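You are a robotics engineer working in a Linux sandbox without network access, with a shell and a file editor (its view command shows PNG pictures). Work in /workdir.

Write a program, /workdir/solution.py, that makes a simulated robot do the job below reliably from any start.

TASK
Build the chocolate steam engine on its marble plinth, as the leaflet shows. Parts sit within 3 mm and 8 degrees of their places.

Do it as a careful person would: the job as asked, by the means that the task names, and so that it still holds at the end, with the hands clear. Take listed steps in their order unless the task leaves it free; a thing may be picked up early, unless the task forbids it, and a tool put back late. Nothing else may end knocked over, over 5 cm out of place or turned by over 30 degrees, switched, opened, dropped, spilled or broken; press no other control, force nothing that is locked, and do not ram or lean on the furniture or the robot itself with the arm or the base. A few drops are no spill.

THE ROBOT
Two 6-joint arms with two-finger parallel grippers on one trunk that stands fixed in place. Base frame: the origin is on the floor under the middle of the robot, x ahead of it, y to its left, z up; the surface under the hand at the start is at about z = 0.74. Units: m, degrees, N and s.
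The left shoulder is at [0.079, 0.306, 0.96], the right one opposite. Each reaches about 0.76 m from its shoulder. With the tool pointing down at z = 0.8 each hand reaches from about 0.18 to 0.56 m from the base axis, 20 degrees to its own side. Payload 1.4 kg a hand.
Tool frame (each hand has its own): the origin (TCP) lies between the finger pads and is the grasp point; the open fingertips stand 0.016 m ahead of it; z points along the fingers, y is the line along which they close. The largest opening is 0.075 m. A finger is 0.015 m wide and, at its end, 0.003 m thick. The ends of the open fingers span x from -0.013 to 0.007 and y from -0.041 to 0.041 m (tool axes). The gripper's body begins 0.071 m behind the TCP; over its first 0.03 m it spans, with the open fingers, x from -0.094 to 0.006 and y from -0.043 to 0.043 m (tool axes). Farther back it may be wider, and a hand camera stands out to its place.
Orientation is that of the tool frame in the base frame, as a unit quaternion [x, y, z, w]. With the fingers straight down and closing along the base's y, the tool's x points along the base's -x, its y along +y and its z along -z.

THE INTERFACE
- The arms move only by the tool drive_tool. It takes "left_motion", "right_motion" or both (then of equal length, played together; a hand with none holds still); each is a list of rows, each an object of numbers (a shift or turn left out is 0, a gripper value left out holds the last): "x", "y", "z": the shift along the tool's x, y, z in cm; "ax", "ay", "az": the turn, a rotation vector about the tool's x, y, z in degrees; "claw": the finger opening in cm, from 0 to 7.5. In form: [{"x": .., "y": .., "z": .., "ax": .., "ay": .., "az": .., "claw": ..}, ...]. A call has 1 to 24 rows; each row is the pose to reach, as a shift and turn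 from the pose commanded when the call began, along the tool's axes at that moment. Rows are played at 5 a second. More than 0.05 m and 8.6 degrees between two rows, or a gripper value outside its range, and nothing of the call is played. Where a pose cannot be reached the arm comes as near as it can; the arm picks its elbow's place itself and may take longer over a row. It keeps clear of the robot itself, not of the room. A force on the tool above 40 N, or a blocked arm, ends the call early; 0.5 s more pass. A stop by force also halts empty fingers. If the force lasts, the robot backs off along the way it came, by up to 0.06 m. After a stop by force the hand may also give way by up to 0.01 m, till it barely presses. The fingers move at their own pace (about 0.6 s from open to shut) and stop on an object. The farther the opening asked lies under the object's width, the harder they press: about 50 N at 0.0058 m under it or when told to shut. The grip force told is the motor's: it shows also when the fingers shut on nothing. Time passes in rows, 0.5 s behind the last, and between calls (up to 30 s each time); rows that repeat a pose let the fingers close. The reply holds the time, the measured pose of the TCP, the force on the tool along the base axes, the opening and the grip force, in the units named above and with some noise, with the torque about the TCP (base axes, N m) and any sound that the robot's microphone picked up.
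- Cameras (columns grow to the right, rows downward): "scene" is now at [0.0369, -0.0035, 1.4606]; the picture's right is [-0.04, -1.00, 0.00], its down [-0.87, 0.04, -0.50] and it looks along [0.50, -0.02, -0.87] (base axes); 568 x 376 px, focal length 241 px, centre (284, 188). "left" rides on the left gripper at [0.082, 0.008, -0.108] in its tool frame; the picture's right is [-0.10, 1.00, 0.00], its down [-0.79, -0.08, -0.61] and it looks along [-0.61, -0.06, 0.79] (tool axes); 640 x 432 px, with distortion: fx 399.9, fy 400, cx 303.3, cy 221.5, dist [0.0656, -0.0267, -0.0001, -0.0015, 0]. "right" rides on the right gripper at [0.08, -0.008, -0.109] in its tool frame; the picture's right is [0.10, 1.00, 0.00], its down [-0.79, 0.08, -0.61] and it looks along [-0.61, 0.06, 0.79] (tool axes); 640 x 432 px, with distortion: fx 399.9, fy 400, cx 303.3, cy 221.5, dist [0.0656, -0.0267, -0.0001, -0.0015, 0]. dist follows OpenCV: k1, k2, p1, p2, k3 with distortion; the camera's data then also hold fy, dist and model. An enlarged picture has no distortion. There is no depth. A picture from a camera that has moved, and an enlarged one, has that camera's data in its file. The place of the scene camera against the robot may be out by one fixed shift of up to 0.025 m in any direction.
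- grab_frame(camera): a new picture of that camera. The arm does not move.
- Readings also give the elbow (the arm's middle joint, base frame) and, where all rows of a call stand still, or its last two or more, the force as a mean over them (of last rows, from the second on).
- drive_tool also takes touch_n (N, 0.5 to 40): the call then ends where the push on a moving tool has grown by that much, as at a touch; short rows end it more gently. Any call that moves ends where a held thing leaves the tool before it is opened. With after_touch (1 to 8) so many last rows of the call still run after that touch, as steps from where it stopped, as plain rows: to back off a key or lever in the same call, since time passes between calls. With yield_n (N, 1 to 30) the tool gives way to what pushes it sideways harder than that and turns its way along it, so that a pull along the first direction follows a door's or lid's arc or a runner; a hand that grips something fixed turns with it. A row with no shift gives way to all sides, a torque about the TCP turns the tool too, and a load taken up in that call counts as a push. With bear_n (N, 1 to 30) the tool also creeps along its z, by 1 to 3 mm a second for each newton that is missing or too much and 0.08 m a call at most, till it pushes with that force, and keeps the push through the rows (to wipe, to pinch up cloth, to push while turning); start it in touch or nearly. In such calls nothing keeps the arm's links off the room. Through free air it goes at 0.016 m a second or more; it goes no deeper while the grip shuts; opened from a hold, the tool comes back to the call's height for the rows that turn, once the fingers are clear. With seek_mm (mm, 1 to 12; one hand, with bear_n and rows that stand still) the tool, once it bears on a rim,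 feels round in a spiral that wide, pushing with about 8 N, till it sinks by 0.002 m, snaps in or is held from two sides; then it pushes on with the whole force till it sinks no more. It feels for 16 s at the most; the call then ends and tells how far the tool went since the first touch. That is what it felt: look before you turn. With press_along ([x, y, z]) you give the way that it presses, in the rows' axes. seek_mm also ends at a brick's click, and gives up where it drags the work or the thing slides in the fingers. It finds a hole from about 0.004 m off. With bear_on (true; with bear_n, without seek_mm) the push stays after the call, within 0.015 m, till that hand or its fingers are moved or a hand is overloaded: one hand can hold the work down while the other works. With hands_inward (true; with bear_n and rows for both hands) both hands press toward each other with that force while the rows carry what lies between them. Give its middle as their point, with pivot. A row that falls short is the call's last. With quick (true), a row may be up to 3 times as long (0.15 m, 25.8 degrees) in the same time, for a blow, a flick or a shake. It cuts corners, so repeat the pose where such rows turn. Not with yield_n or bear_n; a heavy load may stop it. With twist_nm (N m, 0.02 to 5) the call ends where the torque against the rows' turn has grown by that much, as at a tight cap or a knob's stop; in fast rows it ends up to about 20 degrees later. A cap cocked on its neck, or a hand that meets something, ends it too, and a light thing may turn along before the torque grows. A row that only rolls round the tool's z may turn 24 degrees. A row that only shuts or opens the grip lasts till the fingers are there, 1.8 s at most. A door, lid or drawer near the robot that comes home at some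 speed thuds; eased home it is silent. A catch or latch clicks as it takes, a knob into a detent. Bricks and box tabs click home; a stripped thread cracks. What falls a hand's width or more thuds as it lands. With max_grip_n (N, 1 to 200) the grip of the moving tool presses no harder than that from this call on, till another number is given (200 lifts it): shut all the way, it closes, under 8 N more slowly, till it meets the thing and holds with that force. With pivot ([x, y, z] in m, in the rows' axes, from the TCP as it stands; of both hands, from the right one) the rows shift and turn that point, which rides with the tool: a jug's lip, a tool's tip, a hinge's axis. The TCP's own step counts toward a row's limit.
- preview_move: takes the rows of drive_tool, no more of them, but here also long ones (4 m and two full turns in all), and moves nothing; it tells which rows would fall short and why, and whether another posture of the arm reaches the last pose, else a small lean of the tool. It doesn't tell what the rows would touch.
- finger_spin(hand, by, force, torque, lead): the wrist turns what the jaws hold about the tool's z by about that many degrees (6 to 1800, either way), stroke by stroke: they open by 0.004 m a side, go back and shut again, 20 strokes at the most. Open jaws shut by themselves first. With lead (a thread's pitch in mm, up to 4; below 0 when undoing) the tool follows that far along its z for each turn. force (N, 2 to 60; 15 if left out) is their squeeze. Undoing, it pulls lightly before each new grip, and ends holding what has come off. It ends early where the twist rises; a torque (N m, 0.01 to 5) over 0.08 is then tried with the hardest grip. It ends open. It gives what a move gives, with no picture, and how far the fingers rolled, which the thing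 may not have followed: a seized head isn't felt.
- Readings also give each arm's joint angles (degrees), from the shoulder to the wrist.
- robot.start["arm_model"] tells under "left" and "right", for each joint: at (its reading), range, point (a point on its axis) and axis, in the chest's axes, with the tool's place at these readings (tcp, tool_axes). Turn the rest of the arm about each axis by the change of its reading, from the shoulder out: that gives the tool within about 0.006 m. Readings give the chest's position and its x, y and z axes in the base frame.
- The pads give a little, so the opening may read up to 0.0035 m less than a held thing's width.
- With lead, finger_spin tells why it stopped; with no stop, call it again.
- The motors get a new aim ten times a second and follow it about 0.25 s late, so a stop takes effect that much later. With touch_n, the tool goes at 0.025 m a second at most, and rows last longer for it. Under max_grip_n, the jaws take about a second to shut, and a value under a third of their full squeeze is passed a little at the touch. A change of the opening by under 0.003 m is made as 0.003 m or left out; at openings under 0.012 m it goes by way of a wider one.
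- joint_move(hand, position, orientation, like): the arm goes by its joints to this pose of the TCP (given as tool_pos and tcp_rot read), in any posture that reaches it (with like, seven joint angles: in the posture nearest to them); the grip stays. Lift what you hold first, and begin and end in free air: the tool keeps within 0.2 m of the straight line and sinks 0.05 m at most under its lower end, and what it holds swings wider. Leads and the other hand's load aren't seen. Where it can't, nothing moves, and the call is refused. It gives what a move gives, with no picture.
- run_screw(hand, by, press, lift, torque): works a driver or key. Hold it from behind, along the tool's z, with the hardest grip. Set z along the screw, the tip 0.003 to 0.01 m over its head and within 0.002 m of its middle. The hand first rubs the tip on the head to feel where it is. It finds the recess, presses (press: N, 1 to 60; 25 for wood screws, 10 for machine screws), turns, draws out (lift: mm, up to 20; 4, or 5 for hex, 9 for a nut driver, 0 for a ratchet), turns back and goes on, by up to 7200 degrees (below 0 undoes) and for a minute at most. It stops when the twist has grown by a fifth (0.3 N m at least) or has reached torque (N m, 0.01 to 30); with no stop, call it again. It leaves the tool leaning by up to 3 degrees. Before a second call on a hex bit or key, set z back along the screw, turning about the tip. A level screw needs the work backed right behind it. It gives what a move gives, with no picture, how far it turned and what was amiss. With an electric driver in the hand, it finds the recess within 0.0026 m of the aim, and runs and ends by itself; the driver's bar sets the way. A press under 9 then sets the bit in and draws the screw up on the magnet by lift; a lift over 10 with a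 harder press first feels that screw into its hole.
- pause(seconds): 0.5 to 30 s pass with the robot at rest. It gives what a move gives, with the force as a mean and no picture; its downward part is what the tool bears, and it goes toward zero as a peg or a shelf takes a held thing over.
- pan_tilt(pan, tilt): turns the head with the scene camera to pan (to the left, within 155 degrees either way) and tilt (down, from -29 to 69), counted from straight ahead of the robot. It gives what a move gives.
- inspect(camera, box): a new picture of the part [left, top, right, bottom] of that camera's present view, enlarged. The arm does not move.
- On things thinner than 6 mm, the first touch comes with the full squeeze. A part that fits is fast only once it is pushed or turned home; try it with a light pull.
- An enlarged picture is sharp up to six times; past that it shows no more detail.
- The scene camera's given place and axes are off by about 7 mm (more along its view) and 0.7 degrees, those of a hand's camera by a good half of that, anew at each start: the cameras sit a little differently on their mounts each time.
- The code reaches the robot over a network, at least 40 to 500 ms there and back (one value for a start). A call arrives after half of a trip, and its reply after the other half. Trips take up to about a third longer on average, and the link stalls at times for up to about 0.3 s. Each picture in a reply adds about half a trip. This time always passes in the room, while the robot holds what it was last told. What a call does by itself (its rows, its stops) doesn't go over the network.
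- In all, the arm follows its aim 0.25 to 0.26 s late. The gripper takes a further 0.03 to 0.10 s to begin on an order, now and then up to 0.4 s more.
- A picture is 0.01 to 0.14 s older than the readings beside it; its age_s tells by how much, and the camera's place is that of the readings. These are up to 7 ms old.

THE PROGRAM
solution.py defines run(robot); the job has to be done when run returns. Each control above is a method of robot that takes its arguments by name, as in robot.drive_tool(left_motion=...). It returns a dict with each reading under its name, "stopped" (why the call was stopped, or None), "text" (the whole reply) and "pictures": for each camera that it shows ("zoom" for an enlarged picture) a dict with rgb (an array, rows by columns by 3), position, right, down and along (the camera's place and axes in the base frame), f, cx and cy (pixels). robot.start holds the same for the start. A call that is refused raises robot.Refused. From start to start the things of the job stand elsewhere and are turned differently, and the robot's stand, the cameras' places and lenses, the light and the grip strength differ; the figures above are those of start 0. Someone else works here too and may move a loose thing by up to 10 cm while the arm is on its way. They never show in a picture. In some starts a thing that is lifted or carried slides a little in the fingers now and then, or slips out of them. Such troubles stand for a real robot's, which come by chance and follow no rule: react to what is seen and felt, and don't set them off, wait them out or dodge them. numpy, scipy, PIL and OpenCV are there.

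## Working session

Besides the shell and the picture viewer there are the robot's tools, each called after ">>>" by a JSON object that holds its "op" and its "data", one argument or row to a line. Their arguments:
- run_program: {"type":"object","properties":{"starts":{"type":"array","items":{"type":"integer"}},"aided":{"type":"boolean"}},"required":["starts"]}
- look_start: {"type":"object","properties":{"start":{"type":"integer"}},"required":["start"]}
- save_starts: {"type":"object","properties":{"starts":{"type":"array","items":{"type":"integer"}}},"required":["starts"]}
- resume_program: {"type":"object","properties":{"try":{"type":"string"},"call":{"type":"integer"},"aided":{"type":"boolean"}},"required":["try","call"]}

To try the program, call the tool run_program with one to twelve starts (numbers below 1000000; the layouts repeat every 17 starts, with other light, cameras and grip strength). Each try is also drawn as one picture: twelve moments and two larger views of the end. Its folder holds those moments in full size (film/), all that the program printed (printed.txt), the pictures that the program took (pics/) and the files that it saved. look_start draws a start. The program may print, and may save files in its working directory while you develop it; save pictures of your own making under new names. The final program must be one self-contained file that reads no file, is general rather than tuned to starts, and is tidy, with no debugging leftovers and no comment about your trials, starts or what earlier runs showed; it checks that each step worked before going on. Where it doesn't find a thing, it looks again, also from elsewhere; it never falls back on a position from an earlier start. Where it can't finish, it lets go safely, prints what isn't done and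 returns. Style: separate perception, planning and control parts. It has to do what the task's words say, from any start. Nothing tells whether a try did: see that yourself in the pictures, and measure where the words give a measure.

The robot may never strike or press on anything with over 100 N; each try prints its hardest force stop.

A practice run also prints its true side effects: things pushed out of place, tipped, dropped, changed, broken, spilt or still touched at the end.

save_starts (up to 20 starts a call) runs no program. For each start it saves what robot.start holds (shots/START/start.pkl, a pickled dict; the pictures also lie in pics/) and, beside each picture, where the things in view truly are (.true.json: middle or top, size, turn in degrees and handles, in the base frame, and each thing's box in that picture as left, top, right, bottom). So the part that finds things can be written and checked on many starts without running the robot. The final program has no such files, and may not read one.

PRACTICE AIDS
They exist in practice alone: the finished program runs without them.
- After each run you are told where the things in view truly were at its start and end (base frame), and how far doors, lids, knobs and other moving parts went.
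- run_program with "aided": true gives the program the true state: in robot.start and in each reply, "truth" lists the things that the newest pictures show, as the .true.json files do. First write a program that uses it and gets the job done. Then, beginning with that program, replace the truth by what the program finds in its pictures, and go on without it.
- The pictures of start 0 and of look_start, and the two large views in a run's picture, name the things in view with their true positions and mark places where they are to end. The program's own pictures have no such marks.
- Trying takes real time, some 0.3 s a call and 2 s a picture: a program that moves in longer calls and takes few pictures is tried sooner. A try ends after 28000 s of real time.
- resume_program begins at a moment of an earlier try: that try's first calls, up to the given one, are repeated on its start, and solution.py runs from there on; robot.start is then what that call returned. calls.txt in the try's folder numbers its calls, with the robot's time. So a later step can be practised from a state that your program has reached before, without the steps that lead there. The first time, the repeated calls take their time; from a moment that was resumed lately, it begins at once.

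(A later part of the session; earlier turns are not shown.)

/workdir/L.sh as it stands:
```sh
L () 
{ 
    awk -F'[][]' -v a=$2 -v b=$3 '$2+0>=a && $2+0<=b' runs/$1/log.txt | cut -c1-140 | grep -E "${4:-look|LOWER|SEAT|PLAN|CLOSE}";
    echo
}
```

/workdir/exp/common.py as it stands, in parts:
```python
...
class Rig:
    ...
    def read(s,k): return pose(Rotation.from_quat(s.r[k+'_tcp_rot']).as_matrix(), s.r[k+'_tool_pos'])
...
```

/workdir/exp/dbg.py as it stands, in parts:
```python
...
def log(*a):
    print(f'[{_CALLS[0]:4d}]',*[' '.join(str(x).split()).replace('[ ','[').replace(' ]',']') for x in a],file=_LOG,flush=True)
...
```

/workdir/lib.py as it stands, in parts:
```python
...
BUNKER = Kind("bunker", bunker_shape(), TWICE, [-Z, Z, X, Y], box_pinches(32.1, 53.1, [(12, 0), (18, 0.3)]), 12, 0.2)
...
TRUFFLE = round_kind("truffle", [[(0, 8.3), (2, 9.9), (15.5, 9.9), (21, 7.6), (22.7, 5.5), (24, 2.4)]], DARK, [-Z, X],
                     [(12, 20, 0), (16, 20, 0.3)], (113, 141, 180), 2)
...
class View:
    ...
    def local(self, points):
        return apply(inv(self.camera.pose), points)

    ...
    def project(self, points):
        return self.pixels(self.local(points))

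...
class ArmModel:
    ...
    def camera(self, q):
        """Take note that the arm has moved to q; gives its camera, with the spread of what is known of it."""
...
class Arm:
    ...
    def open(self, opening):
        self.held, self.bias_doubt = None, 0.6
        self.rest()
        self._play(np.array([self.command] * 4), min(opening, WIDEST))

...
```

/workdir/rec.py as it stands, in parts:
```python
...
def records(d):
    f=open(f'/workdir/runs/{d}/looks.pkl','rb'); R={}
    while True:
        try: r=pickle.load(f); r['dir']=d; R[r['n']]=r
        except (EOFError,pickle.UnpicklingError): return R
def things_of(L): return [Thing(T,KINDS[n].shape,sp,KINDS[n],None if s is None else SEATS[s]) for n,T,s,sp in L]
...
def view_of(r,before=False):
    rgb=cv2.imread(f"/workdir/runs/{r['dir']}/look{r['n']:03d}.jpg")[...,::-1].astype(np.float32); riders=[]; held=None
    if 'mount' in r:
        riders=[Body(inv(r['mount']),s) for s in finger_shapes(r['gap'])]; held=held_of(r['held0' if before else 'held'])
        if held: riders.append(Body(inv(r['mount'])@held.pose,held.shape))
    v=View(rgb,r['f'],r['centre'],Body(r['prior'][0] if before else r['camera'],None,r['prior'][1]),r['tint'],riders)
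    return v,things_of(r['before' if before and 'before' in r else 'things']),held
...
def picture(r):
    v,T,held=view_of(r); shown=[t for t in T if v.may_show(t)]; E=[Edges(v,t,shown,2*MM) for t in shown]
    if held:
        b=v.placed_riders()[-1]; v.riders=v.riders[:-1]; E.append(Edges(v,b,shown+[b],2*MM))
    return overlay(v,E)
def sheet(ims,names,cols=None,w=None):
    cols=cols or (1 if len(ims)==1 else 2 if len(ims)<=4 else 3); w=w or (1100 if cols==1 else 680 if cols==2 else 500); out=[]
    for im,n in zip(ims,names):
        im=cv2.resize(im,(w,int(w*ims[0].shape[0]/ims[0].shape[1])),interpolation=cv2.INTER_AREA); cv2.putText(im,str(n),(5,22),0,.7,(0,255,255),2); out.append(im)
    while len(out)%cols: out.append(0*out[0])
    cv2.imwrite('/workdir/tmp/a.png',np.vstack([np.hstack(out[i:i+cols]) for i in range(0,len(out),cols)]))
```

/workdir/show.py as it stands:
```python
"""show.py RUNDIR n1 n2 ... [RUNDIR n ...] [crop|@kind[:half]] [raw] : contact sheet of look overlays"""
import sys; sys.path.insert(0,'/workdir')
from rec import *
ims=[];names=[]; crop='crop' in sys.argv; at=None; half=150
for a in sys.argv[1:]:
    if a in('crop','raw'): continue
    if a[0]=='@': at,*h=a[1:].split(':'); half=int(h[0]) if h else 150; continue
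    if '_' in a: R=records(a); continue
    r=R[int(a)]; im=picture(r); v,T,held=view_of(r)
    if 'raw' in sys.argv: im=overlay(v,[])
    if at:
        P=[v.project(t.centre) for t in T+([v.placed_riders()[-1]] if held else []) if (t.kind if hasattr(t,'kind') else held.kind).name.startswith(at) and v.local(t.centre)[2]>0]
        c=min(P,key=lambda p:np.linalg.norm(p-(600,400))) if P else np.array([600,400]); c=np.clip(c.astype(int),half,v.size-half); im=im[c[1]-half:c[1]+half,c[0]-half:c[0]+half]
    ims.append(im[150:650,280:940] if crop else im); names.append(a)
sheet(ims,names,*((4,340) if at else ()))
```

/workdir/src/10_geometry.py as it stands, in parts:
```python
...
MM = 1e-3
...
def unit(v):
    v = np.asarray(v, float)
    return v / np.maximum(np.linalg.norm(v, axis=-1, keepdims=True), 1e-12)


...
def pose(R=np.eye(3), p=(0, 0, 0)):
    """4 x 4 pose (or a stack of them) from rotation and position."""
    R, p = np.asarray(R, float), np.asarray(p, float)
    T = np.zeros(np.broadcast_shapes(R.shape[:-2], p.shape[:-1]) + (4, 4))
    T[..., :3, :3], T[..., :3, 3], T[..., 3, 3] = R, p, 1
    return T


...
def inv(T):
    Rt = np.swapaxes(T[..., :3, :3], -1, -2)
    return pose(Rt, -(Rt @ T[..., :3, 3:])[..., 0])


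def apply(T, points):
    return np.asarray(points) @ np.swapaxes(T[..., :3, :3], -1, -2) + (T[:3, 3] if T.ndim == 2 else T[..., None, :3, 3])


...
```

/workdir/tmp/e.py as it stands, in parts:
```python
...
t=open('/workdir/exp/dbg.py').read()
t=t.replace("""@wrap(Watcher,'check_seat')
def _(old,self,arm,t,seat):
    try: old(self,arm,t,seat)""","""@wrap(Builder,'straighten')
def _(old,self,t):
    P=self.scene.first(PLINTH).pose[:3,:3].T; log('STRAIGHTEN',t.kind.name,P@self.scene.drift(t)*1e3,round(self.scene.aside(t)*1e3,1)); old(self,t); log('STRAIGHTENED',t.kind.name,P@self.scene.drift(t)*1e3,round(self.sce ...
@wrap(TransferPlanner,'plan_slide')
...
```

```bash
cd /workdir && for d in runs/030_*; do echo "== $d"; awk '/PLAN truffle/{p=1} p' $d/log.txt | grep -E "PLAN truffle in hand|CLOSE|LOWERED|SEATED|STRAIGHTEN|DRIFTS" | cut -c1-125 | head -24; done
```

```text
== runs/030_start19
[ 741] CLOSE gap 18.6 F 2.6 moved [1.1 1.4 -1.7]
[ 745] PLAN truffle in hand -> r cost 14.2/0 w20 seat12 (451,173,849) 64v yaw170 1s
[ 784] LOWERED True [-1. 0.9 -4.3] 1.2
[ 790] SEATED True truffle [-0.3 -1.5 -0.1] 0.2
[ 895] CLOSE gap 18.2 F 2.2 moved [-1.3 -1.3 0.2]
[ 899] PLAN truffle in hand -> r cost 20.5/0 w19 table (288,178,765) 54v yaw-99 10s
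[ 938] CLOSE gap 15.7 F 5.1 moved [0.6 -0.1 0.]
[ 942] PLAN truffle in hand -> l cost 1.3/0 w17 seat11 (490,173,852) 3v yaw-148 0s
[ 970] LOWERED True [-0.9 -0.5 0.1] 1.7
[ 976] SEATED True truffle [-3.2 -1.3 -0.3] 0.7
[ 976] STRAIGHTEN truffle [-4.1 -1.4 0.] 4.4
[ 999] CLOSE gap 16.0 F 6.7 moved [-0.6 -0.6 0.2]
[1011] SEATED True truffle [-0.5 1.5 -0.] 0.3
[1011] STRAIGHTENED truffle [-1.6 1.1 0.] 1.9
[1026] CLOSE gap 47.4 F 11.9 moved [0.6 0.8 -0.6]
[1047] LOWERED True [-0.2 0. 0.4] 0.4
[1053] SEATED True roof [-0.2 -0.7 0.3] 0.3
[1074] SEATED True lamp [0.2 -0.2 0.] 0.1
[1082] SEATED True truffle [-0.4 1.2 -0.1] 0.3
[1083] DRIFTS whe 0.5 whe 0.8 whe 0.2 foo 0.2 boi 1.7 bun 1.0 cab 1.0 lam 0.7 fun 1.4 ste 1.0 san 2.0 tru 1.9 tru 1.6 roo 1.4
== runs/030_start24
[ 848] CLOSE gap 16.2 F 5.3 moved [-0.3 1. 0.]
[ 852] PLAN truffle in hand -> r cost 9.4/0 w17 table (290,12,760) 2v yaw-90 2s
[ 888] CLOSE gap 17.8 F 1.9 moved [0. -0.1 0.2]
[ 892] PLAN truffle in hand -> l cost 2.4/0 w19 seat11 (564,59,853) 30v yaw-92 0s
[ 921] LOWERED True [0.4 -0.1 1.9] 0.3
[ 942] SEATED True truffle [0.6 -3.1 -0.3] 0.7
[ 942] STRAIGHTEN truffle [0.6 -3. 0.] 3.2
[ 947] STRAIGHTENED truffle [0.4 -2. 0.] 2.0
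[1004] CLOSE gap 19.5 F 2.5 moved [-0.1 0.8 -0.2]
[1008] PLAN truffle in hand -> r cost 21.7/0 w20 table (405,123,758) 52v yaw-144 7s
[1047] CLOSE gap 18.2 F 3.2 moved [0.2 0.9 0.3]
[1051] PLAN truffle in hand -> l cost 8.2/0 w19 seat12 (565,29,857) 28v yaw178 0s
[1083] LOWERED True [1.2 1.1 0.4] 0.2
[1093] SEATED True truffle [-0.1 1.1 -0.] 0.0
[1093] STRAIGHTEN truffle [0.3 -2.6 0.] 2.6
[1098] STRAIGHTENED truffle [0.3 -0.8 -0.] 0.9
[1120] CLOSE gap 52.8 F 12.7 moved [-0.2 0.5 0.9]
[1163] CLOSE gap 46.9 F 11.7 moved [-0. -0.7 0.1]
[1185] LOWERED False [1.1 -2.6 7.] 2.0
[1198] LOWERED True [0.4 0.7 1.4] 0.3
[1204] SEATED True roof [0.3 -0.9 0.3] 0.3
[1224] SEATED True lamp [0.5 0.3 0.] 0.2
[1242] SEATED False truffle [0.6 0.3 -0.] 0.1
[1282] SEATED True truffle [0. 0.4 -0.] 0.0
== runs/030_start25
[ 848] CLOSE gap 15.7 F 5.9 moved [-0.1 1.6 2.1]
[ 852] PLAN truffle in hand -> l cost 1.9/0 w17 seat11 (471,203,852) 2v yaw130 0s
[ 874] LOWERED True [1.1 -0.6 1.2] 0.5
[ 893] SEATED True truffle [0.5 0.5 0.] 0.2
[ 910] CLOSE gap 18.2 F 3.3 moved [-0.9 -1.9 2.2]
[ 914] PLAN truffle in hand -> l cost 3.6/0 w19 seat12 (474,227,853) 13v yaw-125 0s
[ 937] LOWERED True [-0.5 -0.5 -1.5] 0.3
[ 955] SEATED True truffle [-0.4 -0.8 -0.2] 0.1
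[ 975] CLOSE gap 47.0 F 13.6 moved [-0.5 0.5 0.8]
[ 994] LOWERED True [0.6 0.9 1.9] 0.8
[1000] SEATED True roof [0.5 0.3 0.2] 0.2
[1028] SEATED True truffle [0.3 -0.1 0.] 0.2
[1029] DRIFTS whe 0.4 whe 0.9 whe 0.7 foo 1.2 boi 1.3 bun 0.9 cab 0.7 lam 1.8 fun 2.1 ste 0.7 san 0.8 tru 0.7 tru 2.2 roo 1.0
== runs/030_start31
[ 678] CLOSE gap 18.5 F 3.1 moved [0.4 -0.5 -0.5]
[ 682] PLAN truffle in hand -> l cost 1.6/0 w20 seat12 (477,73,852) 14v yaw44 0s
[ 710] LOWERED True [-1.7 2.1 4.1] 6.3
[ 721] SEATED True truffle [-1.3 0.1 -0.] 0.1
[ 737] CLOSE gap 17.0 F 4.8 moved [0.9 -0.4 -0.4]
[ 741] PLAN truffle in hand -> l cost 3.1/0 w18 seat11 (495,69,854) 39v yaw-151 0s
[ 761] LOWERED True [-0.4 0.7 1.6] 0.2
[ 775] SEATED False truffle [1.7 1.7 2.7] 11.2
[ 806] SEATED True lamp [-0. 0.3 0.] 0.2
[ 818] SEATED True truffle [-1.1 -0.5 -0.] 0.2
[ 818] STRAIGHTEN truffle [-2.3 -0.9 -0.] 2.4
[ 841] CLOSE gap 18.5 F 2.7 moved [0. -0.7 -0.1]
[ 857] SEATED True truffle [-0.4 0.5 0.] 0.1
[ 857] STRAIGHTENED truffle [-1.5 -0. -0.] 1.5
[ 911] SEATED True truffle [-0.9 0.2 0.] 0.2
[ 936] SEATED False truffle [0.4 0.2 3.8] 3.3
[ 990] SEATED True truffle [-0.3 -1. -0.] 0.2
[ 990] STRAIGHTEN bunker [-0.4 -2.3 0.] 2.3
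[1015] CLOSE gap 52.9 F 8.6 moved [-0.1 -1.1 -0.3]
[1033] SEATED True bunker [0.2 0.3 0.1] 0.9
[1033] STRAIGHTENED bunker [-0.1 -0.8 0.] 0.8
[1118] SEATED True truffle [-0.3 0.5 0.1] 0.1
[1163] SEATED True lamp [-0.1 0.3 0.] 0.1
[1181] SEATED True truffle [-0.8 -0.8 -0.1] 0.1
== runs/030_start32
[ 819] CLOSE gap 17.5 F 6.1 moved [0.2 0.5 -0.2]
[ 823] PLAN truffle in hand -> r cost 1.5/0 w19 seat12 (529,-129,852) 1v yaw100 0s
[ 844] LOWERED True [0.9 1.2 -0.3] 2.4
[ 860] SEATED True truffle [-0.4 0.6 0.] 0.1
[ 884] CLOSE gap 18.8 F 2.2 moved [0.2 -0.1 -0.3]
[ 888] PLAN truffle in hand -> r cost 8.9/0 w20 seat11 (553,-144,852) 65v yaw86 0s
[ 902] LOWERED True [-0.6 -0.2 0.7] 0.4
[ 918] SEATED True truffle [2.1 0.5 0.] 0.1
[ 918] STRAIGHTEN truffle [3.2 -0.4 0.] 3.3
[ 943] CLOSE gap 16.7 F 4.9 moved [0.3 0.6 -0.9]
[ 955] SEATED True truffle [-1.9 2.7 -0.3] 0.7
[ 955] STRAIGHTENED truffle [-1. 1.7 -0.] 3.2
[ 955] STRAIGHTEN truffle [-1. 1.7 -0.] 3.2
[ 976] CLOSE gap 17.3 F 3.2 moved [-0.1 -0.2 0.5]
[ 993] SEATED True truffle [-1.5 1.9 0.1] 0.5
[ 993] STRAIGHTENED truffle [-0.6 0.9 -0.] 2.4
[ 993] STRAIGHTEN truffle [0.4 -2.3 0.] 2.3
[1017] CLOSE gap 18.1 F 4.5 moved [0.1 0.1 0.2]
[1039] SEATED True truffle [-1.9 0.7 0.1] 0.3
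[1039] STRAIGHTENED truffle [-0.8 3. -0.] 3.1
[1039] STRAIGHTEN bunker [0.6 2.2 -0.] 2.3
[1060] CLOSE gap 52.6 F 10.1 moved [-0.3 0.3 -0.5]
[1068] SEATED True bunker [-0.5 1. 0.] 0.5
[1068] STRAIGHTENED bunker [0.3 1.5 -0.] 1.5
== runs/030_start33
[ 809] CLOSE gap 18.5 F 1.6 moved [0.4 1. 0.1]
[ 813] PLAN truffle in hand -> l cost 1.9/0 w20 seat11 (462,98,853) 14v yaw-89 0s
[ 835] LOWERED True [0.3 0.5 -1.6] 0.2
[ 850] SEATED True truffle [0.5 -0.3 -0.] 0.1
[ 868] CLOSE gap 18.1 F 3.1 moved [0.7 0.4 0.4]
[ 872] PLAN truffle in hand -> r cost 2.5/0 w19 seat12 (444,75,856) 29v yaw-178 0s
[ 885] LOWERED True [0.2 0.8 -1.6] 0.6
[ 904] SEATED True truffle [0.3 0.5 -0.1] 0.2
[ 960] CLOSE gap 53.1 F 10.9 moved [0.4 -0.3 -0.]
[ 988] LOWERED False [-4. -1.1 6.1] 1.6
[1007] LOWERED True [2.1 -0.5 0.3] 1.0
[1013] SEATED True roof [0.5 0.5 0.3] 2.5
[1035] SEATED True lamp [-0.8 -0.2 0.1] 0.2
[1047] SEATED True truffle [1. -0.3 -0.] 0.1
[1059] SEATED True truffle [0.4 1.3 -0.1] 0.2
[1060] DRIFTS whe 1.2 whe 1.0 whe 0.3 foo 0.5 boi 1.2 bun 1.0 cab 0.9 lam 0.8 fun 1.4 ste 1.7 san 1.8 tru 1.5 tru 2.3 roo 1.2
== runs/030_start34
[ 872] CLOSE gap 18.2 F 4.5 moved [0.4 0.3 -0.1]
[ 876] PLAN truffle in hand -> r cost 1.5/0 w19 seat11 (473,-139,853) 1v yaw113 0s
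[ 889] LOWERED True [-1.4 -0.1 1.] 3.2
[ 904] SEATED True truffle [-1.4 1.3 0.1] 0.2
[ 904] STRAIGHTEN truffle [-0.6 2.6 -0.] 2.6
[ 926] CLOSE gap 17.9 F 3.9 moved [0.7 0.1 0.6]
[ 943] SEATED True truffle [-1.2 -1.1 -0.] 0.2
[ 943] STRAIGHTENED truffle [-0.3 0.1 -0.] 1.6
[ 961] CLOSE gap 18.5 F 2.7 moved [0.1 -1.3 0.5]
[ 965] PLAN truffle in hand -> r cost 2.6/0 w20 seat12 (500,-144,852) 1v yaw114 0s
[ 977] LOWERED True [-0.1 0. -0.9] 0.4
[ 992] SEATED True truffle [-0.2 -0.7 -0.1] 0.0
[ 992] STRAIGHTEN funnel [0.4 -2.3 0.] 2.3
[ 998] STRAIGHTENED funnel [-0.1 -1.6 0.] 1.6
[ 998] STRAIGHTEN lamp [-0.3 -2.3 0.] 2.3
[1020] CLOSE gap 15.1 F 9.3 moved [-0.1 -1.3 0.1]
[1026] SEATED True lamp [0.1 0.3 0.] 0.1
[1026] STRAIGHTENED lamp [-0.4 -0.7 0.] 0.9
[1048] CLOSE gap 47.6 F 7.6 moved [1.8 0.1 0.7]
[1072] LOWERED False [0.4 5.3 6.5] 3.0
[1087] LOWERED True [0. -0.8 0.7] 0.8
[1093] SEATED True roof [0.5 0.7 0.3] 0.7
[1116] SEATED True lamp [-0.2 0.3 0.] 0.1
[1128] SEATED True truffle [-0.9 -1.1 -0.] 0.1
== runs/030_start73
[ 707] CLOSE gap 18.1 F 2.8 moved [-0.2 1.3 -0.2]
[ 711] PLAN truffle in hand -> r cost 1.8/0 w19 seat12 (481,-126,854) 1v yaw103 0s
[ 724] LOWERED True [-1.7 -0.3 0.2] 0.3
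[ 744] SEATED True truffle [-2.3 0.3 0.2] 0.3
[ 762] CLOSE gap 15.4 F 4.9 moved [-0.8 0.7 0.3]
[ 794] CLOSE gap 16.5 F 5.6 moved [-0.8 -0.2 0.4]
[ 798] PLAN truffle in hand -> r cost 1.9/0 w18 seat11 (506,-131,857) 16v yaw88 0s
[ 815] LOWERED True [-1.2 -0.1 -0.2] 0.1
[ 835] SEATED True truffle [-0.1 0.3 -0.1] 0.0
[ 835] STRAIGHTEN truffle [-1.5 -1. 0.] 2.7
[ 865] CLOSE gap 17.9 F 3.1 moved [1.3 -0.4 -0.7]
[ 885] SEATED True truffle [-0.6 0.5 0.2] 0.1
[ 885] STRAIGHTENED truffle [-0.4 0.7 -0.] 0.9
[ 885] STRAIGHTEN truffle [2.9 -1.3 0.] 3.4
[ 905] CLOSE gap 18.6 F 1.3 moved [0.4 -0.6 0.1]
[ 926] SEATED True truffle [-1.3 1.6 0.1] 0.3
[ 926] STRAIGHTENED truffle [-2.6 3.6 -0.] 4.4
[ 926] STRAIGHTEN truffle [-2.6 3.6 -0.] 4.4
[ 946] CLOSE gap 17.4 F 2.6 moved [0.2 0. 0.6]
[ 967] SEATED True truffle [-1.6 0.2 0.1] 0.5
[ 967] STRAIGHTENED truffle [-2.4 -1.7 0.] 3.0
[ 967] STRAIGHTEN bunker [-1. -2.1 0.] 2.3
[ 989] CLOSE gap 53.0 F 7.4 moved [-0.6 0.3 0.1]
[ 997] SEATED True bunker [-0.7 1.2 -0.] 0.4
```

```bash
cd /workdir && cat S.sh; cat rec.py; . ./L.sh; L 030_start73 724 990 "look|SEATED|verdict|STRAI" | cut -c1-150 | head -90
```

```text
#!/bin/bash
# S.sh OUT RUN n n ... : contact sheet
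o=$1; shift; cd /workdir; rm -f tmp/a.png tmp/$o.png
python3 -c "import sys; sys.argv=['x']+'$*'.split(); exec(open('show.py').read())" && [ $o != a ] && mv tmp/a.png tmp/$o.png
"""Recorded looks of a run, as views again."""
import sys; sys.path.insert(0,'/workdir')
from lib import *
import pickle,glob,time
np.set_printoptions(precision=2,suppress=True,linewidth=200)
U=np.r_[[1e3]*3,[1/DEG]*3]
KINDS={k.name:k for k in FIXTURES+PARTS}
def records(d):
    f=open(f'/workdir/runs/{d}/looks.pkl','rb'); R={}
    while True:
        try: r=pickle.load(f); r['dir']=d; R[r['n']]=r
        except (EOFError,pickle.UnpicklingError): return R
def things_of(L): return [Thing(T,KINDS[n].shape,sp,KINDS[n],None if s is None else SEATS[s]) for n,T,s,sp in L]
def held_of(h): return h and Thing(h[1],KINDS[h[0]].shape,kind=KINDS[h[0]])
def view_of(r,before=False):
    rgb=cv2.imread(f"/workdir/runs/{r['dir']}/look{r['n']:03d}.jpg")[...,::-1].astype(np.float32); riders=[]; held=None
    if 'mount' in r:
        riders=[Body(inv(r['mount']),s) for s in finger_shapes(r['gap'])]; held=held_of(r['held0' if before else 'held'])
        if held: riders.append(Body(inv(r['mount'])@held.pose,held.shape))
    v=View(rgb,r['f'],r['centre'],Body(r['prior'][0] if before else r['camera'],None,r['prior'][1]),r['tint'],riders)
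    return v,things_of(r['before' if before and 'before' in r else 'things']),held
def overlay(view,edges):
    im=(255*(np.clip(view.smooth,0,255)/255.)**.7).astype(np.uint8)
    for e in edges:
        if not len(e.points): continue
        loc,miss,w=e.match(.5*MM)
        for u,k in zip(view.pixels(loc),w): cv2.circle(im,tuple(int(round(c*8)) for c in u),11,(0,255,0) if k>.2 else (255,0,255),-1,cv2.LINE_AA,3)
    return im[...,::-1].copy()
def picture(r):
    v,T,held=view_of(r); shown=[t for t in T if v.may_show(t)]; E=[Edges(v,t,shown,2*MM) for t in shown]
    if held:
        b=v.placed_riders()[-1]; v.riders=v.riders[:-1]; E.append(Edges(v,b,shown+[b],2*MM))
    return overlay(v,E)
def sheet(ims,names,cols=None,w=None):
    cols=cols or (1 if len(ims)==1 else 2 if len(ims)<=4 else 3); w=w or (1100 if cols==1 else 680 if cols==2 else 500); out=[]
    for im,n in zip(ims,names):
        im=cv2.resize(im,(w,int(w*ims[0].shape[0]/ims[0].shape[1])),interpolation=cv2.INTER_AREA); cv2.putText(im,str(n),(5,22),0,.7,(0,255,255),2); out.append(im)
    while len(out)%cols: out.append(0*out[0])
    cv2.imwrite('/workdir/tmp/a.png',np.vstack([np.hstack(out[i:i+cols]) for i in range(0,len(out),cols)]))
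[ 724] look130 d=1.2mm 0.1deg sup 0.89  held 0.66/58 [0. 0.2 -0. 0.2 0.3 0.]
[ 730] look131 d=1.3mm 0.6deg sup 0.87  
[ 730] verdict truffle 0.5512705000859685 (0.7, 61) [-1.9 0.4 -0.] 0
[ 735] look132 d=0.7mm 0.4deg sup 0.83 whee:0.54/55 
[ 735] verdict truffle 0.0 (0.47, 75) False False
[ 739] look133 d=1.0mm 0.1deg sup 0.92  
[ 739] verdict truffle 0.23368269880454962 (0.59, 68) [-2.5 0.2 0.] 0
[ 744] look134 d=1.9mm 0.2deg sup 0.91  
[ 744] verdict truffle 0.736879764717435 (0.78, 64) [-2.3 0.3 0.2] 0
[ 744] SEATED True truffle [-2.3 0.3 0.2] 0.3
[ 748] look135 d=1.2mm 0.8deg sup 0.95  
[ 752] look136 d=0.6mm 0.6deg sup 0.96  
[ 759] look137 d=0.2mm 0.0deg sup 0.90  
[ 778] look139 d=0.8mm 0.4deg sup 0.96  
[ 782] look140 d=1.9mm 0.2deg sup 0.97  
[ 787] look141 d=0.7mm 0.2deg sup 0.92  
[ 798] look142 d=3.4mm 0.4deg sup 0.97  held 0.92/86 [-1. 0.8 2.9 1.3 -0.7 0.4]
[ 802] look143 d=1.3mm 0.2deg sup 0.82 truf:0.55/80 held 0.85/86 [-0.2 0.2 -0. 0. 0.2 0.]
[ 806] look144 d=1.0mm 0.3deg sup 0.79  held 0.81/86 [0.1 0.2 -0.1 0.2 -0.2 0.1]
[ 811] look145 d=0.2mm 0.1deg sup 0.78 foot:0.54/119 held 0.72/86 [0. -0.1 0. 0.2 -0.1 0.1]
[ 815] look146 d=1.3mm 0.1deg sup 0.72 foot:0.54/124 held 0.00/0 [0.1 -0. 0.1 -0.3 -0.1 -0.1]
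[ 821] look147 d=0.4mm 0.2deg sup 0.83 truf:0.50/84 
[ 821] verdict truffle 0.0 (0.49, 101) False False
[ 826] look148 d=1.1mm 0.5deg sup 0.80 truf:0.44/88 
[ 826] verdict truffle 0.0 (0.46, 58) False False
[ 830] look149 d=0.9mm 0.3deg sup 0.93  
[ 830] verdict truffle 0.0 (0.48, 48) False False
[ 835] look150 d=1.7mm 0.3deg sup 0.87 truf:0.48/65 
[ 835] verdict truffle 0.0 (0.47, 57) False False
[ 835] SEATED True truffle [-0.1 0.3 -0.1] 0.0
[ 835] STRAIGHTEN truffle [-1.5 -1. 0.] 2.7
[ 840] look151 d=0.4mm 0.1deg sup 0.87 truf:0.25/68 
[ 844] look152 d=2.1mm 0.3deg sup 0.89 truf:0.54/70 
[ 849] look153 d=0.8mm 0.1deg sup 0.90  
[ 854] look154 d=0.6mm 0.0deg sup 0.89  
[ 872] look155 d=1.2mm 0.1deg sup 0.87 truf:0.30/54 
[ 872] verdict truffle 0.8978498463613763 (0.82, 58) [-1.2 1.1 0.2] 0
[ 876] look156 d=1.6mm 0.5deg sup 0.82 truf:0.29/56 
[ 876] verdict truffle 0.0 (0.48, 73) False False
[ 880] look157 d=1.4mm 0.3deg sup 0.90 truf:0.37/56 
[ 880] verdict truffle 0.0 (0.52, 51) False False
[ 885] look158 d=1.4mm 0.1deg sup 0.89 truf:0.32/53 
[ 885] verdict truffle 0.0 (0.52, 61) False False
[ 885] SEATED True truffle [-0.6 0.5 0.2] 0.1
[ 885] STRAIGHTENED truffle [-0.4 0.7 -0.] 0.9
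[ 885] STRAIGHTEN truffle [2.9 -1.3 0.] 3.4
[ 889] look159 d=1.5mm 0.3deg sup 0.82 truf:0.54/87 truf:0.27/55 
[ 893] look160 d=1.5mm 0.3deg sup 0.78 truf:0.51/72 truf:0.33/53 
[ 897] look161 d=0.6mm 0.1deg sup 0.81 truf:0.53/73 truf:0.36/52 
[ 901] look162 d=0.6mm 0.2deg sup 0.79 truf:0.36/53 
[ 913] look163 d=1.2mm 0.5deg sup 0.82  
[ 913] verdict truffle 0.21288755823978617 (0.58, 80) [-1.2 1.2 0.1] 0
[ 917] look164 d=1.1mm 0.2deg sup 0.86  
[ 917] verdict truffle 0.0 (0.57, 83) False False
[ 921] look165 d=1.7mm 0.3deg sup 0.88 truf:0.55/73 
[ 921] verdict truffle 0.0 (0.58, 50) False False
[ 926] look166 d=1.4mm 0.2deg sup 0.87  
[ 926] verdict truffle 0.323304788919684 (0.6, 76) [-1.3 1.6 0.1] 0
[ 926] SEATED True truffle [-1.3 1.6 0.1] 0.3
[ 926] STRAIGHTENED truffle [-2.6 3.6 -0.] 4.4
[ 926] STRAIGHTEN truffle [-2.6 3.6 -0.] 4.4
[ 930] look167 d=0.9mm 0.2deg sup 0.86 truf:0.54/88 
[ 934] look168 d=0.5mm 0.2deg sup 0.87 funn:0.52/61 
[ 938] look169 d=1.6mm 0.2deg sup 0.86  
[ 942] look170 d=0.3mm 0.1deg sup 0.85  
[ 954] look171 d=1.0mm 0.7deg sup 0.82 truf:0.14/85 
[ 954] verdict truffle 0.7108164899326648 (0.75, 68) [-1. -0.8 0.] 0
[ 958] look172 d=0.8mm 0.3deg sup 0.88 truf:0.28/77 
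[ 958] verdict truffle 0.0 (0.48, 62) False False
[ 963] look173 d=1.2mm 0.3deg sup 0.86 truf:0.04/52 
[ 963] verdict truffle 0.0 (0.43, 77) False False
[ 967] look174 d=1.2mm 0.1deg sup 0.85 truf:0.25/40 
[ 967] verdict truffle 0.0 (0.55, 66) False False
[ 967] SEATED True truffle [-1.6 0.2 0.1] 0.5
[ 967] STRAIGHTENED truffle [-2.4 -1.7 0.] 3.0
[ 967] STRAIGHTEN bunker [-1. -2.1 0.] 2.3
[ 971] look175 d=0.8mm 0.1deg sup 0.83 truf:0.14/59 truf:0.32/74 
[ 976] look176 d=2.1mm 0.0deg sup 0.74 foot:0.53/92 truf:0.22/99 truf:0.55/95 
[ 980] look177 d=0.3mm 0.0deg sup 0.72 foot:0.54/120 truf:0.19/110 
[ 985] look178 d=0.7mm 0.1deg sup 0.65 foot:0.47/117 truf:0.13/111 
```

```bash
cd /workdir && cat show.py; ./S.sh b 030_start73 @truffle:70 raw 131 132 133 134 147 148 149 150 156; ./S.sh c 030_start73 @truffle:70 131 132 133 134 147 148 149 150 156
```

```text
"""show.py RUNDIR n1 n2 ... [RUNDIR n ...] [crop|@kind[:half]] [raw] : contact sheet of look overlays"""
import sys; sys.path.insert(0,'/workdir')
from rec import *
ims=[];names=[]; crop='crop' in sys.argv; at=None; half=150
for a in sys.argv[1:]:
    if a in('crop','raw'): continue
    if a[0]=='@': at,*h=a[1:].split(':'); half=int(h[0]) if h else 150; continue
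    if '_' in a: R=records(a); continue
    r=R[int(a)]; im=picture(r); v,T,held=view_of(r)
    if 'raw' in sys.argv: im=overlay(v,[])
    if at:
        P=[v.project(t.centre) for t in T+([v.placed_riders()[-1]] if held else []) if (t.kind if hasattr(t,'kind') else held.kind).name.startswith(at) and v.local(t.centre)[2]>0]
        c=min(P,key=lambda p:np.linalg.norm(p-(600,400))) if P else np.array([600,400]); c=np.clip(c.astype(int),half,v.size-half); im=im[c[1]-half:c[1]+half,c[0]-half:c[0]+half]
    ims.append(im[150:650,280:940] if crop else im); names.append(a)
sheet(ims,names,*((4,340) if at else ()))
```

View /workdir/tmp/b.png

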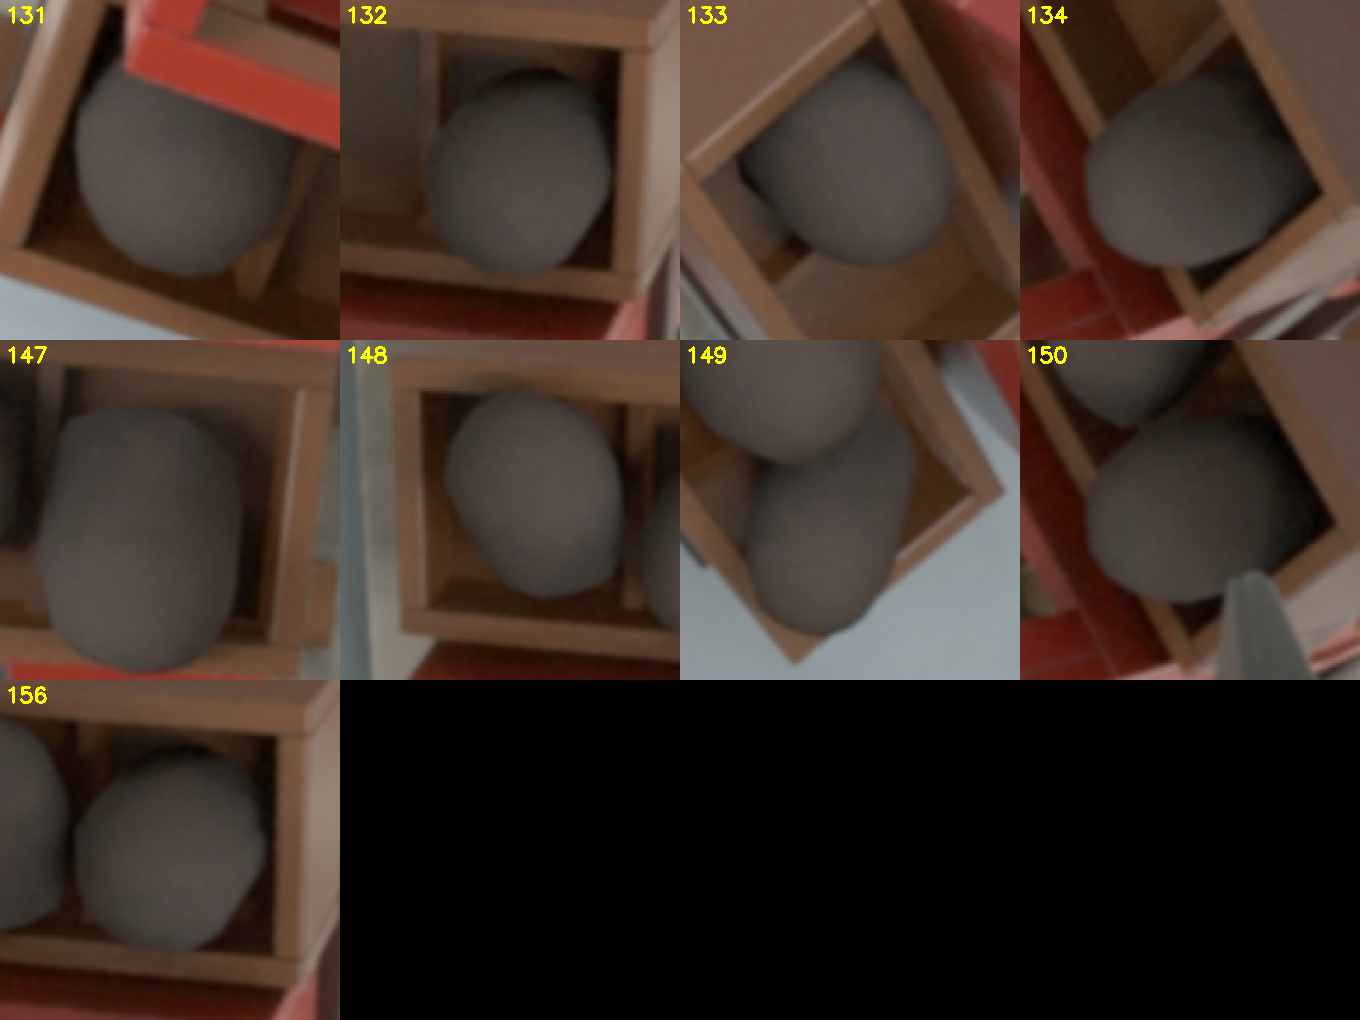

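View /workdir/tmp/c.png

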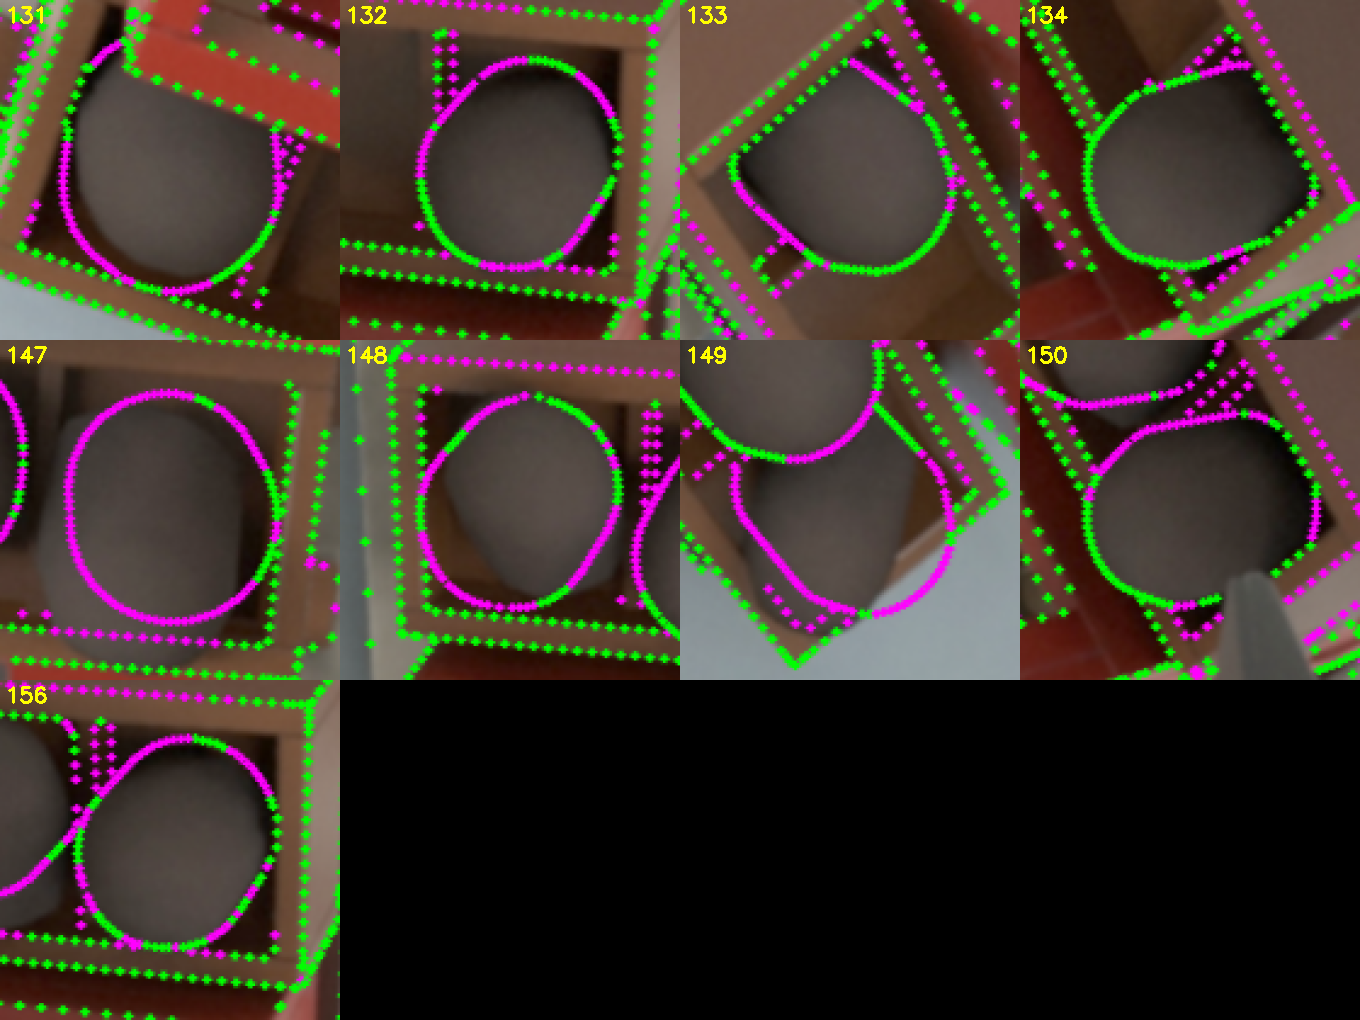

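```bash
cd /workdir && cat > tmp/t.py <<'E'
from rec import *
ims=[];names=[]
for d in ['030_start73','030_start33','030_start25','030_start32']:
    R=records(d); c=0
    for n,r in R.items():
        if 'mount' not in r: continue
        T=things_of(r['things'])
        b=[t for t in T if t.kind is BUNKER and t.seat]
        if not b or any(t.kind is TRUFFLE and t.seat for t in T) or r['held']: continue
        v,T,held=view_of(r); b=[t for t in T if t.kind is BUNKER][0]
        p=v.project(b.centre); dist=v.local(b.centre)[2]
        if not (200<p[0]<1050 and 150<p[1]<600 and 0<dist<0.26): continue
        s=unit(v.camera.pose[:3,3]-b.centre)
        if s[2]<0.75: continue
        im=picture(r); half=int(0.034*v.f/dist); cc=np.clip(p.astype(int),half,v.size-half)
        ims.append(im[cc[1]-half:cc[1]+half,cc[0]-half:cc[0]+half]); names.append(f'{d[-2:]}:{n}'); c+=1
        if c==3: break
sheet(ims,names,4,340)
E
python3 -c "exec(open('tmp/t.py').read())"
```

```text
(no output)
```

View /workdir/tmp/a.png

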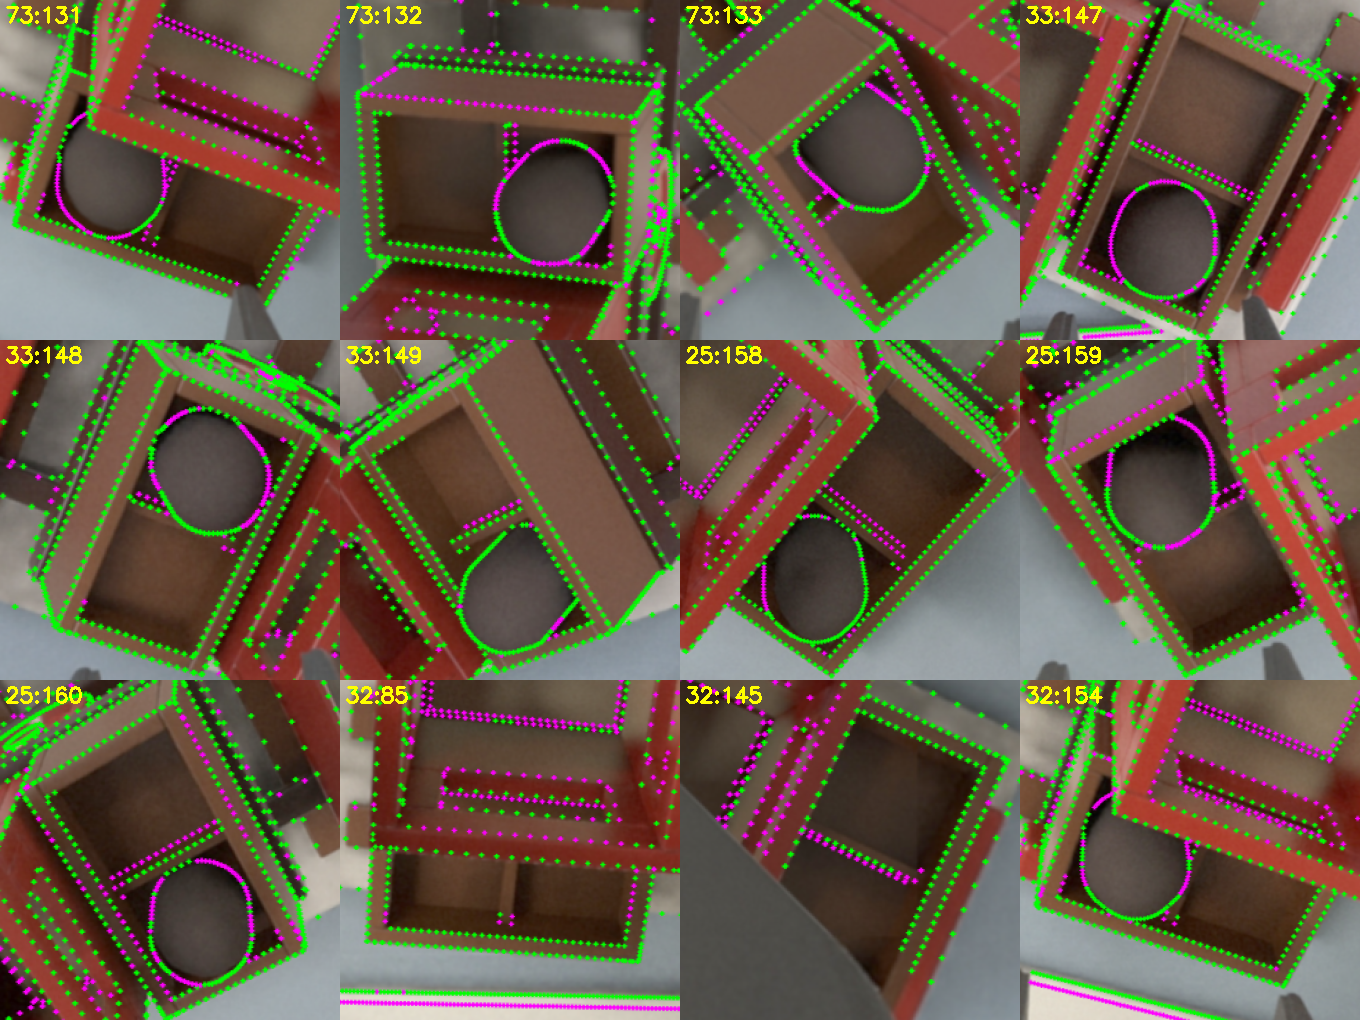

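```bash
cd /workdir && cat > tmp/t.py <<'E'
from rec import *
from scipy.ndimage import map_coordinates
H=np.arange(14,27,0.5); Y0=np.arange(-3,3.01,0.25); tot={}
for d in ['030_start73','030_start33','030_start25','030_start32','030_start34','030_start19','030_start24','030_start31']:
    R=records(d); S=np.zeros((len(H),len(Y0))); c=0; first=None
    for n,r in R.items():
        if 'mount' not in r or r['held']: continue
        T=things_of(r['things']); b=[t for t in T if t.kind is BUNKER and t.seat]
        if not b: continue
        b=b[0]; cam=r['camera']; loc=apply(inv(cam),b.centre); s=unit(cam[:3,3]-b.centre)
        if not(0.1<loc[2]<0.27) or s[2]<0.7 or abs(loc[0]/loc[2])>0.5 or not -0.45<loc[1]/loc[2]<0.15: continue
        v,T,_=view_of(r); b=[t for t in T if t.kind is BUNKER][0]; g=np.log(v.smooth[...,0]+8)
        xs=np.linspace(-9,9,10)
        def val(y,h):
            P=np.stack(np.broadcast_arrays(xs,y[...,None],h[...,None]),-1)*MM
            u=v.project(apply(b.pose,P.reshape(-1,3))); return map_coordinates(g,u[:,::-1].T,order=1).reshape(P.shape[:-1])
        h,y=np.meshgrid(H,Y0,indexing='ij')
        sc=np.median(np.minimum(val(y-0.6,h)-val(y-1.9,h),val(y+0.6,h)-val(y+1.9,h)),-1)
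        S+=np.clip(sc,0,0.15); c+=1
    i,j=np.unravel_index(S.argmax(),S.shape); print(d,c,'h',H[i],'y',Y0[j],round(S.max()/c,3),'at y=0: h',H[S[:,12].argmax()],round(S[:,12].max()/c,3))
E
python3 -c "exec(open('tmp/t.py').read())"; . ./L.sh; L 030_start31 737 776 "." | cut -c1-130
```

```text
030_start73 46 h 16.0 y 0.25 0.046 at y=0: h 17.5 0.046
030_start33 13 h 19.5 y 0.25 0.079 at y=0: h 19.0 0.078
030_start25 14 h 18.5 y -0.25 0.061 at y=0: h 18.0 0.061
030_start32 53 h 20.0 y 0.25 0.069 at y=0: h 19.0 0.067
030_start34 21 h 17.5 y 0.0 0.053 at y=0: h 17.5 0.053
030_start19 9 h 23.5 y 1.5 0.115 at y=0: h 19.5 0.114
030_start24 24 h 20.0 y -0.25 0.034 at y=0: h 18.0 0.032
030_start31 51 h 15.0 y -0.5 0.004 at y=0: h 14.0 0.004
[ 737] CLOSE gap 17.0 F 4.8 moved [0.9 -0.4 -0.4]
[ 738] line miss [-0.2 -0.1 1.1] 0.3 F=[0. 1. -0.]
[ 741] look136 d=1.4mm 0.1deg sup 0.96  held 0.98/118 [1. -0. 1.5 0.3 -5. -0.3]
[ 741] PLAN truffle in hand -> l cost 3.1/0 w18 seat11 (495,69,854) 39v yaw-151 0s
[ 742] travel l q=[-35 40 68 55 33 -59] miss [-0.4 1. -1.8] 0.4
[ 745] look137 d=1.6mm 0.3deg sup 0.91  held 1.00/118 [0.2 -0.1 0.3 0.1 -1. -0.1]
[ 745] NARROW [-0. -2. 0.] 21 12
[ 746] line miss [0.7 -1.1 0.1] 0.5 F=[1. 0. 1.]
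[ 747] settle True n=1 to [0.2 0.1 1.5] 0.2
[ 750] look138 d=0.4mm 0.1deg sup 0.90  held 0.99/119 [-0. -0. -0. 0. 0. -0.]
[ 751] line miss [0.2 -0.4 -0.1] 0.2 F=[0. 0. 0.]
[ 752] line miss [0.8 -0.4 0.1] 0.4 F=[-1. 1. -0.]
[ 753] settle True n=1 to [0.1 -0.1 0.3] 0.3
[ 756] look139 d=0.3mm 0.1deg sup 0.87  held 0.89/104 [-0.1 -0.1 -0.1 -0.7 0.7 0.6]
[ 757] line miss [-0.1 -0.1 -1.2] 0.2 F=[1. -0. 0.]
[ 758] line miss [-0.3 -0.2 -1.3] 0.1 F=[-2. -0. 0.]
[ 761] look140 d=0.2mm 0.1deg sup 0.88  held 0.81/63 [-0.5 0.1 -0.1 0.1 0. -0.1]
[ 761] LOWERED True [-0.4 0.7 1.6] 0.2
[ 764] line miss [-0.4 0.2 -0.9] 0.3 F=[0. 0. -0.]
[ 767] look141 d=0.8mm 0.2deg sup 0.86  
[ 767] verdict truffle -0.5 (0.83, 71) [0.8 3.8 1.2] 12
[ 768] travel l q=[-34 42 60 69 7 67] miss [0.1 -1.1 1.5] 0.5
[ 771] look142 d=0.8mm 0.2deg sup 0.90  
[ 771] verdict truffle 0.0 (0.56, 67) False False
[ 772] travel l q=[-27 44 55 70 2 -16] miss [0.2 0.2 0.1] 0.2
[ 775] look143 d=1.6mm 0.2deg sup 0.91 funn:0.50/45 
[ 775] verdict truffle -0.5 (0.87, 83) [1.7 1.7 2.7] 11
[ 775] SEATED False truffle [1.7 1.7 2.7] 11.2
[ 775] TROUBLE the truffle doesn't sit in its place
[ 776] line miss [-0.2 0.3 0.9] 0.2 F=[-1. 1. -1.]
```

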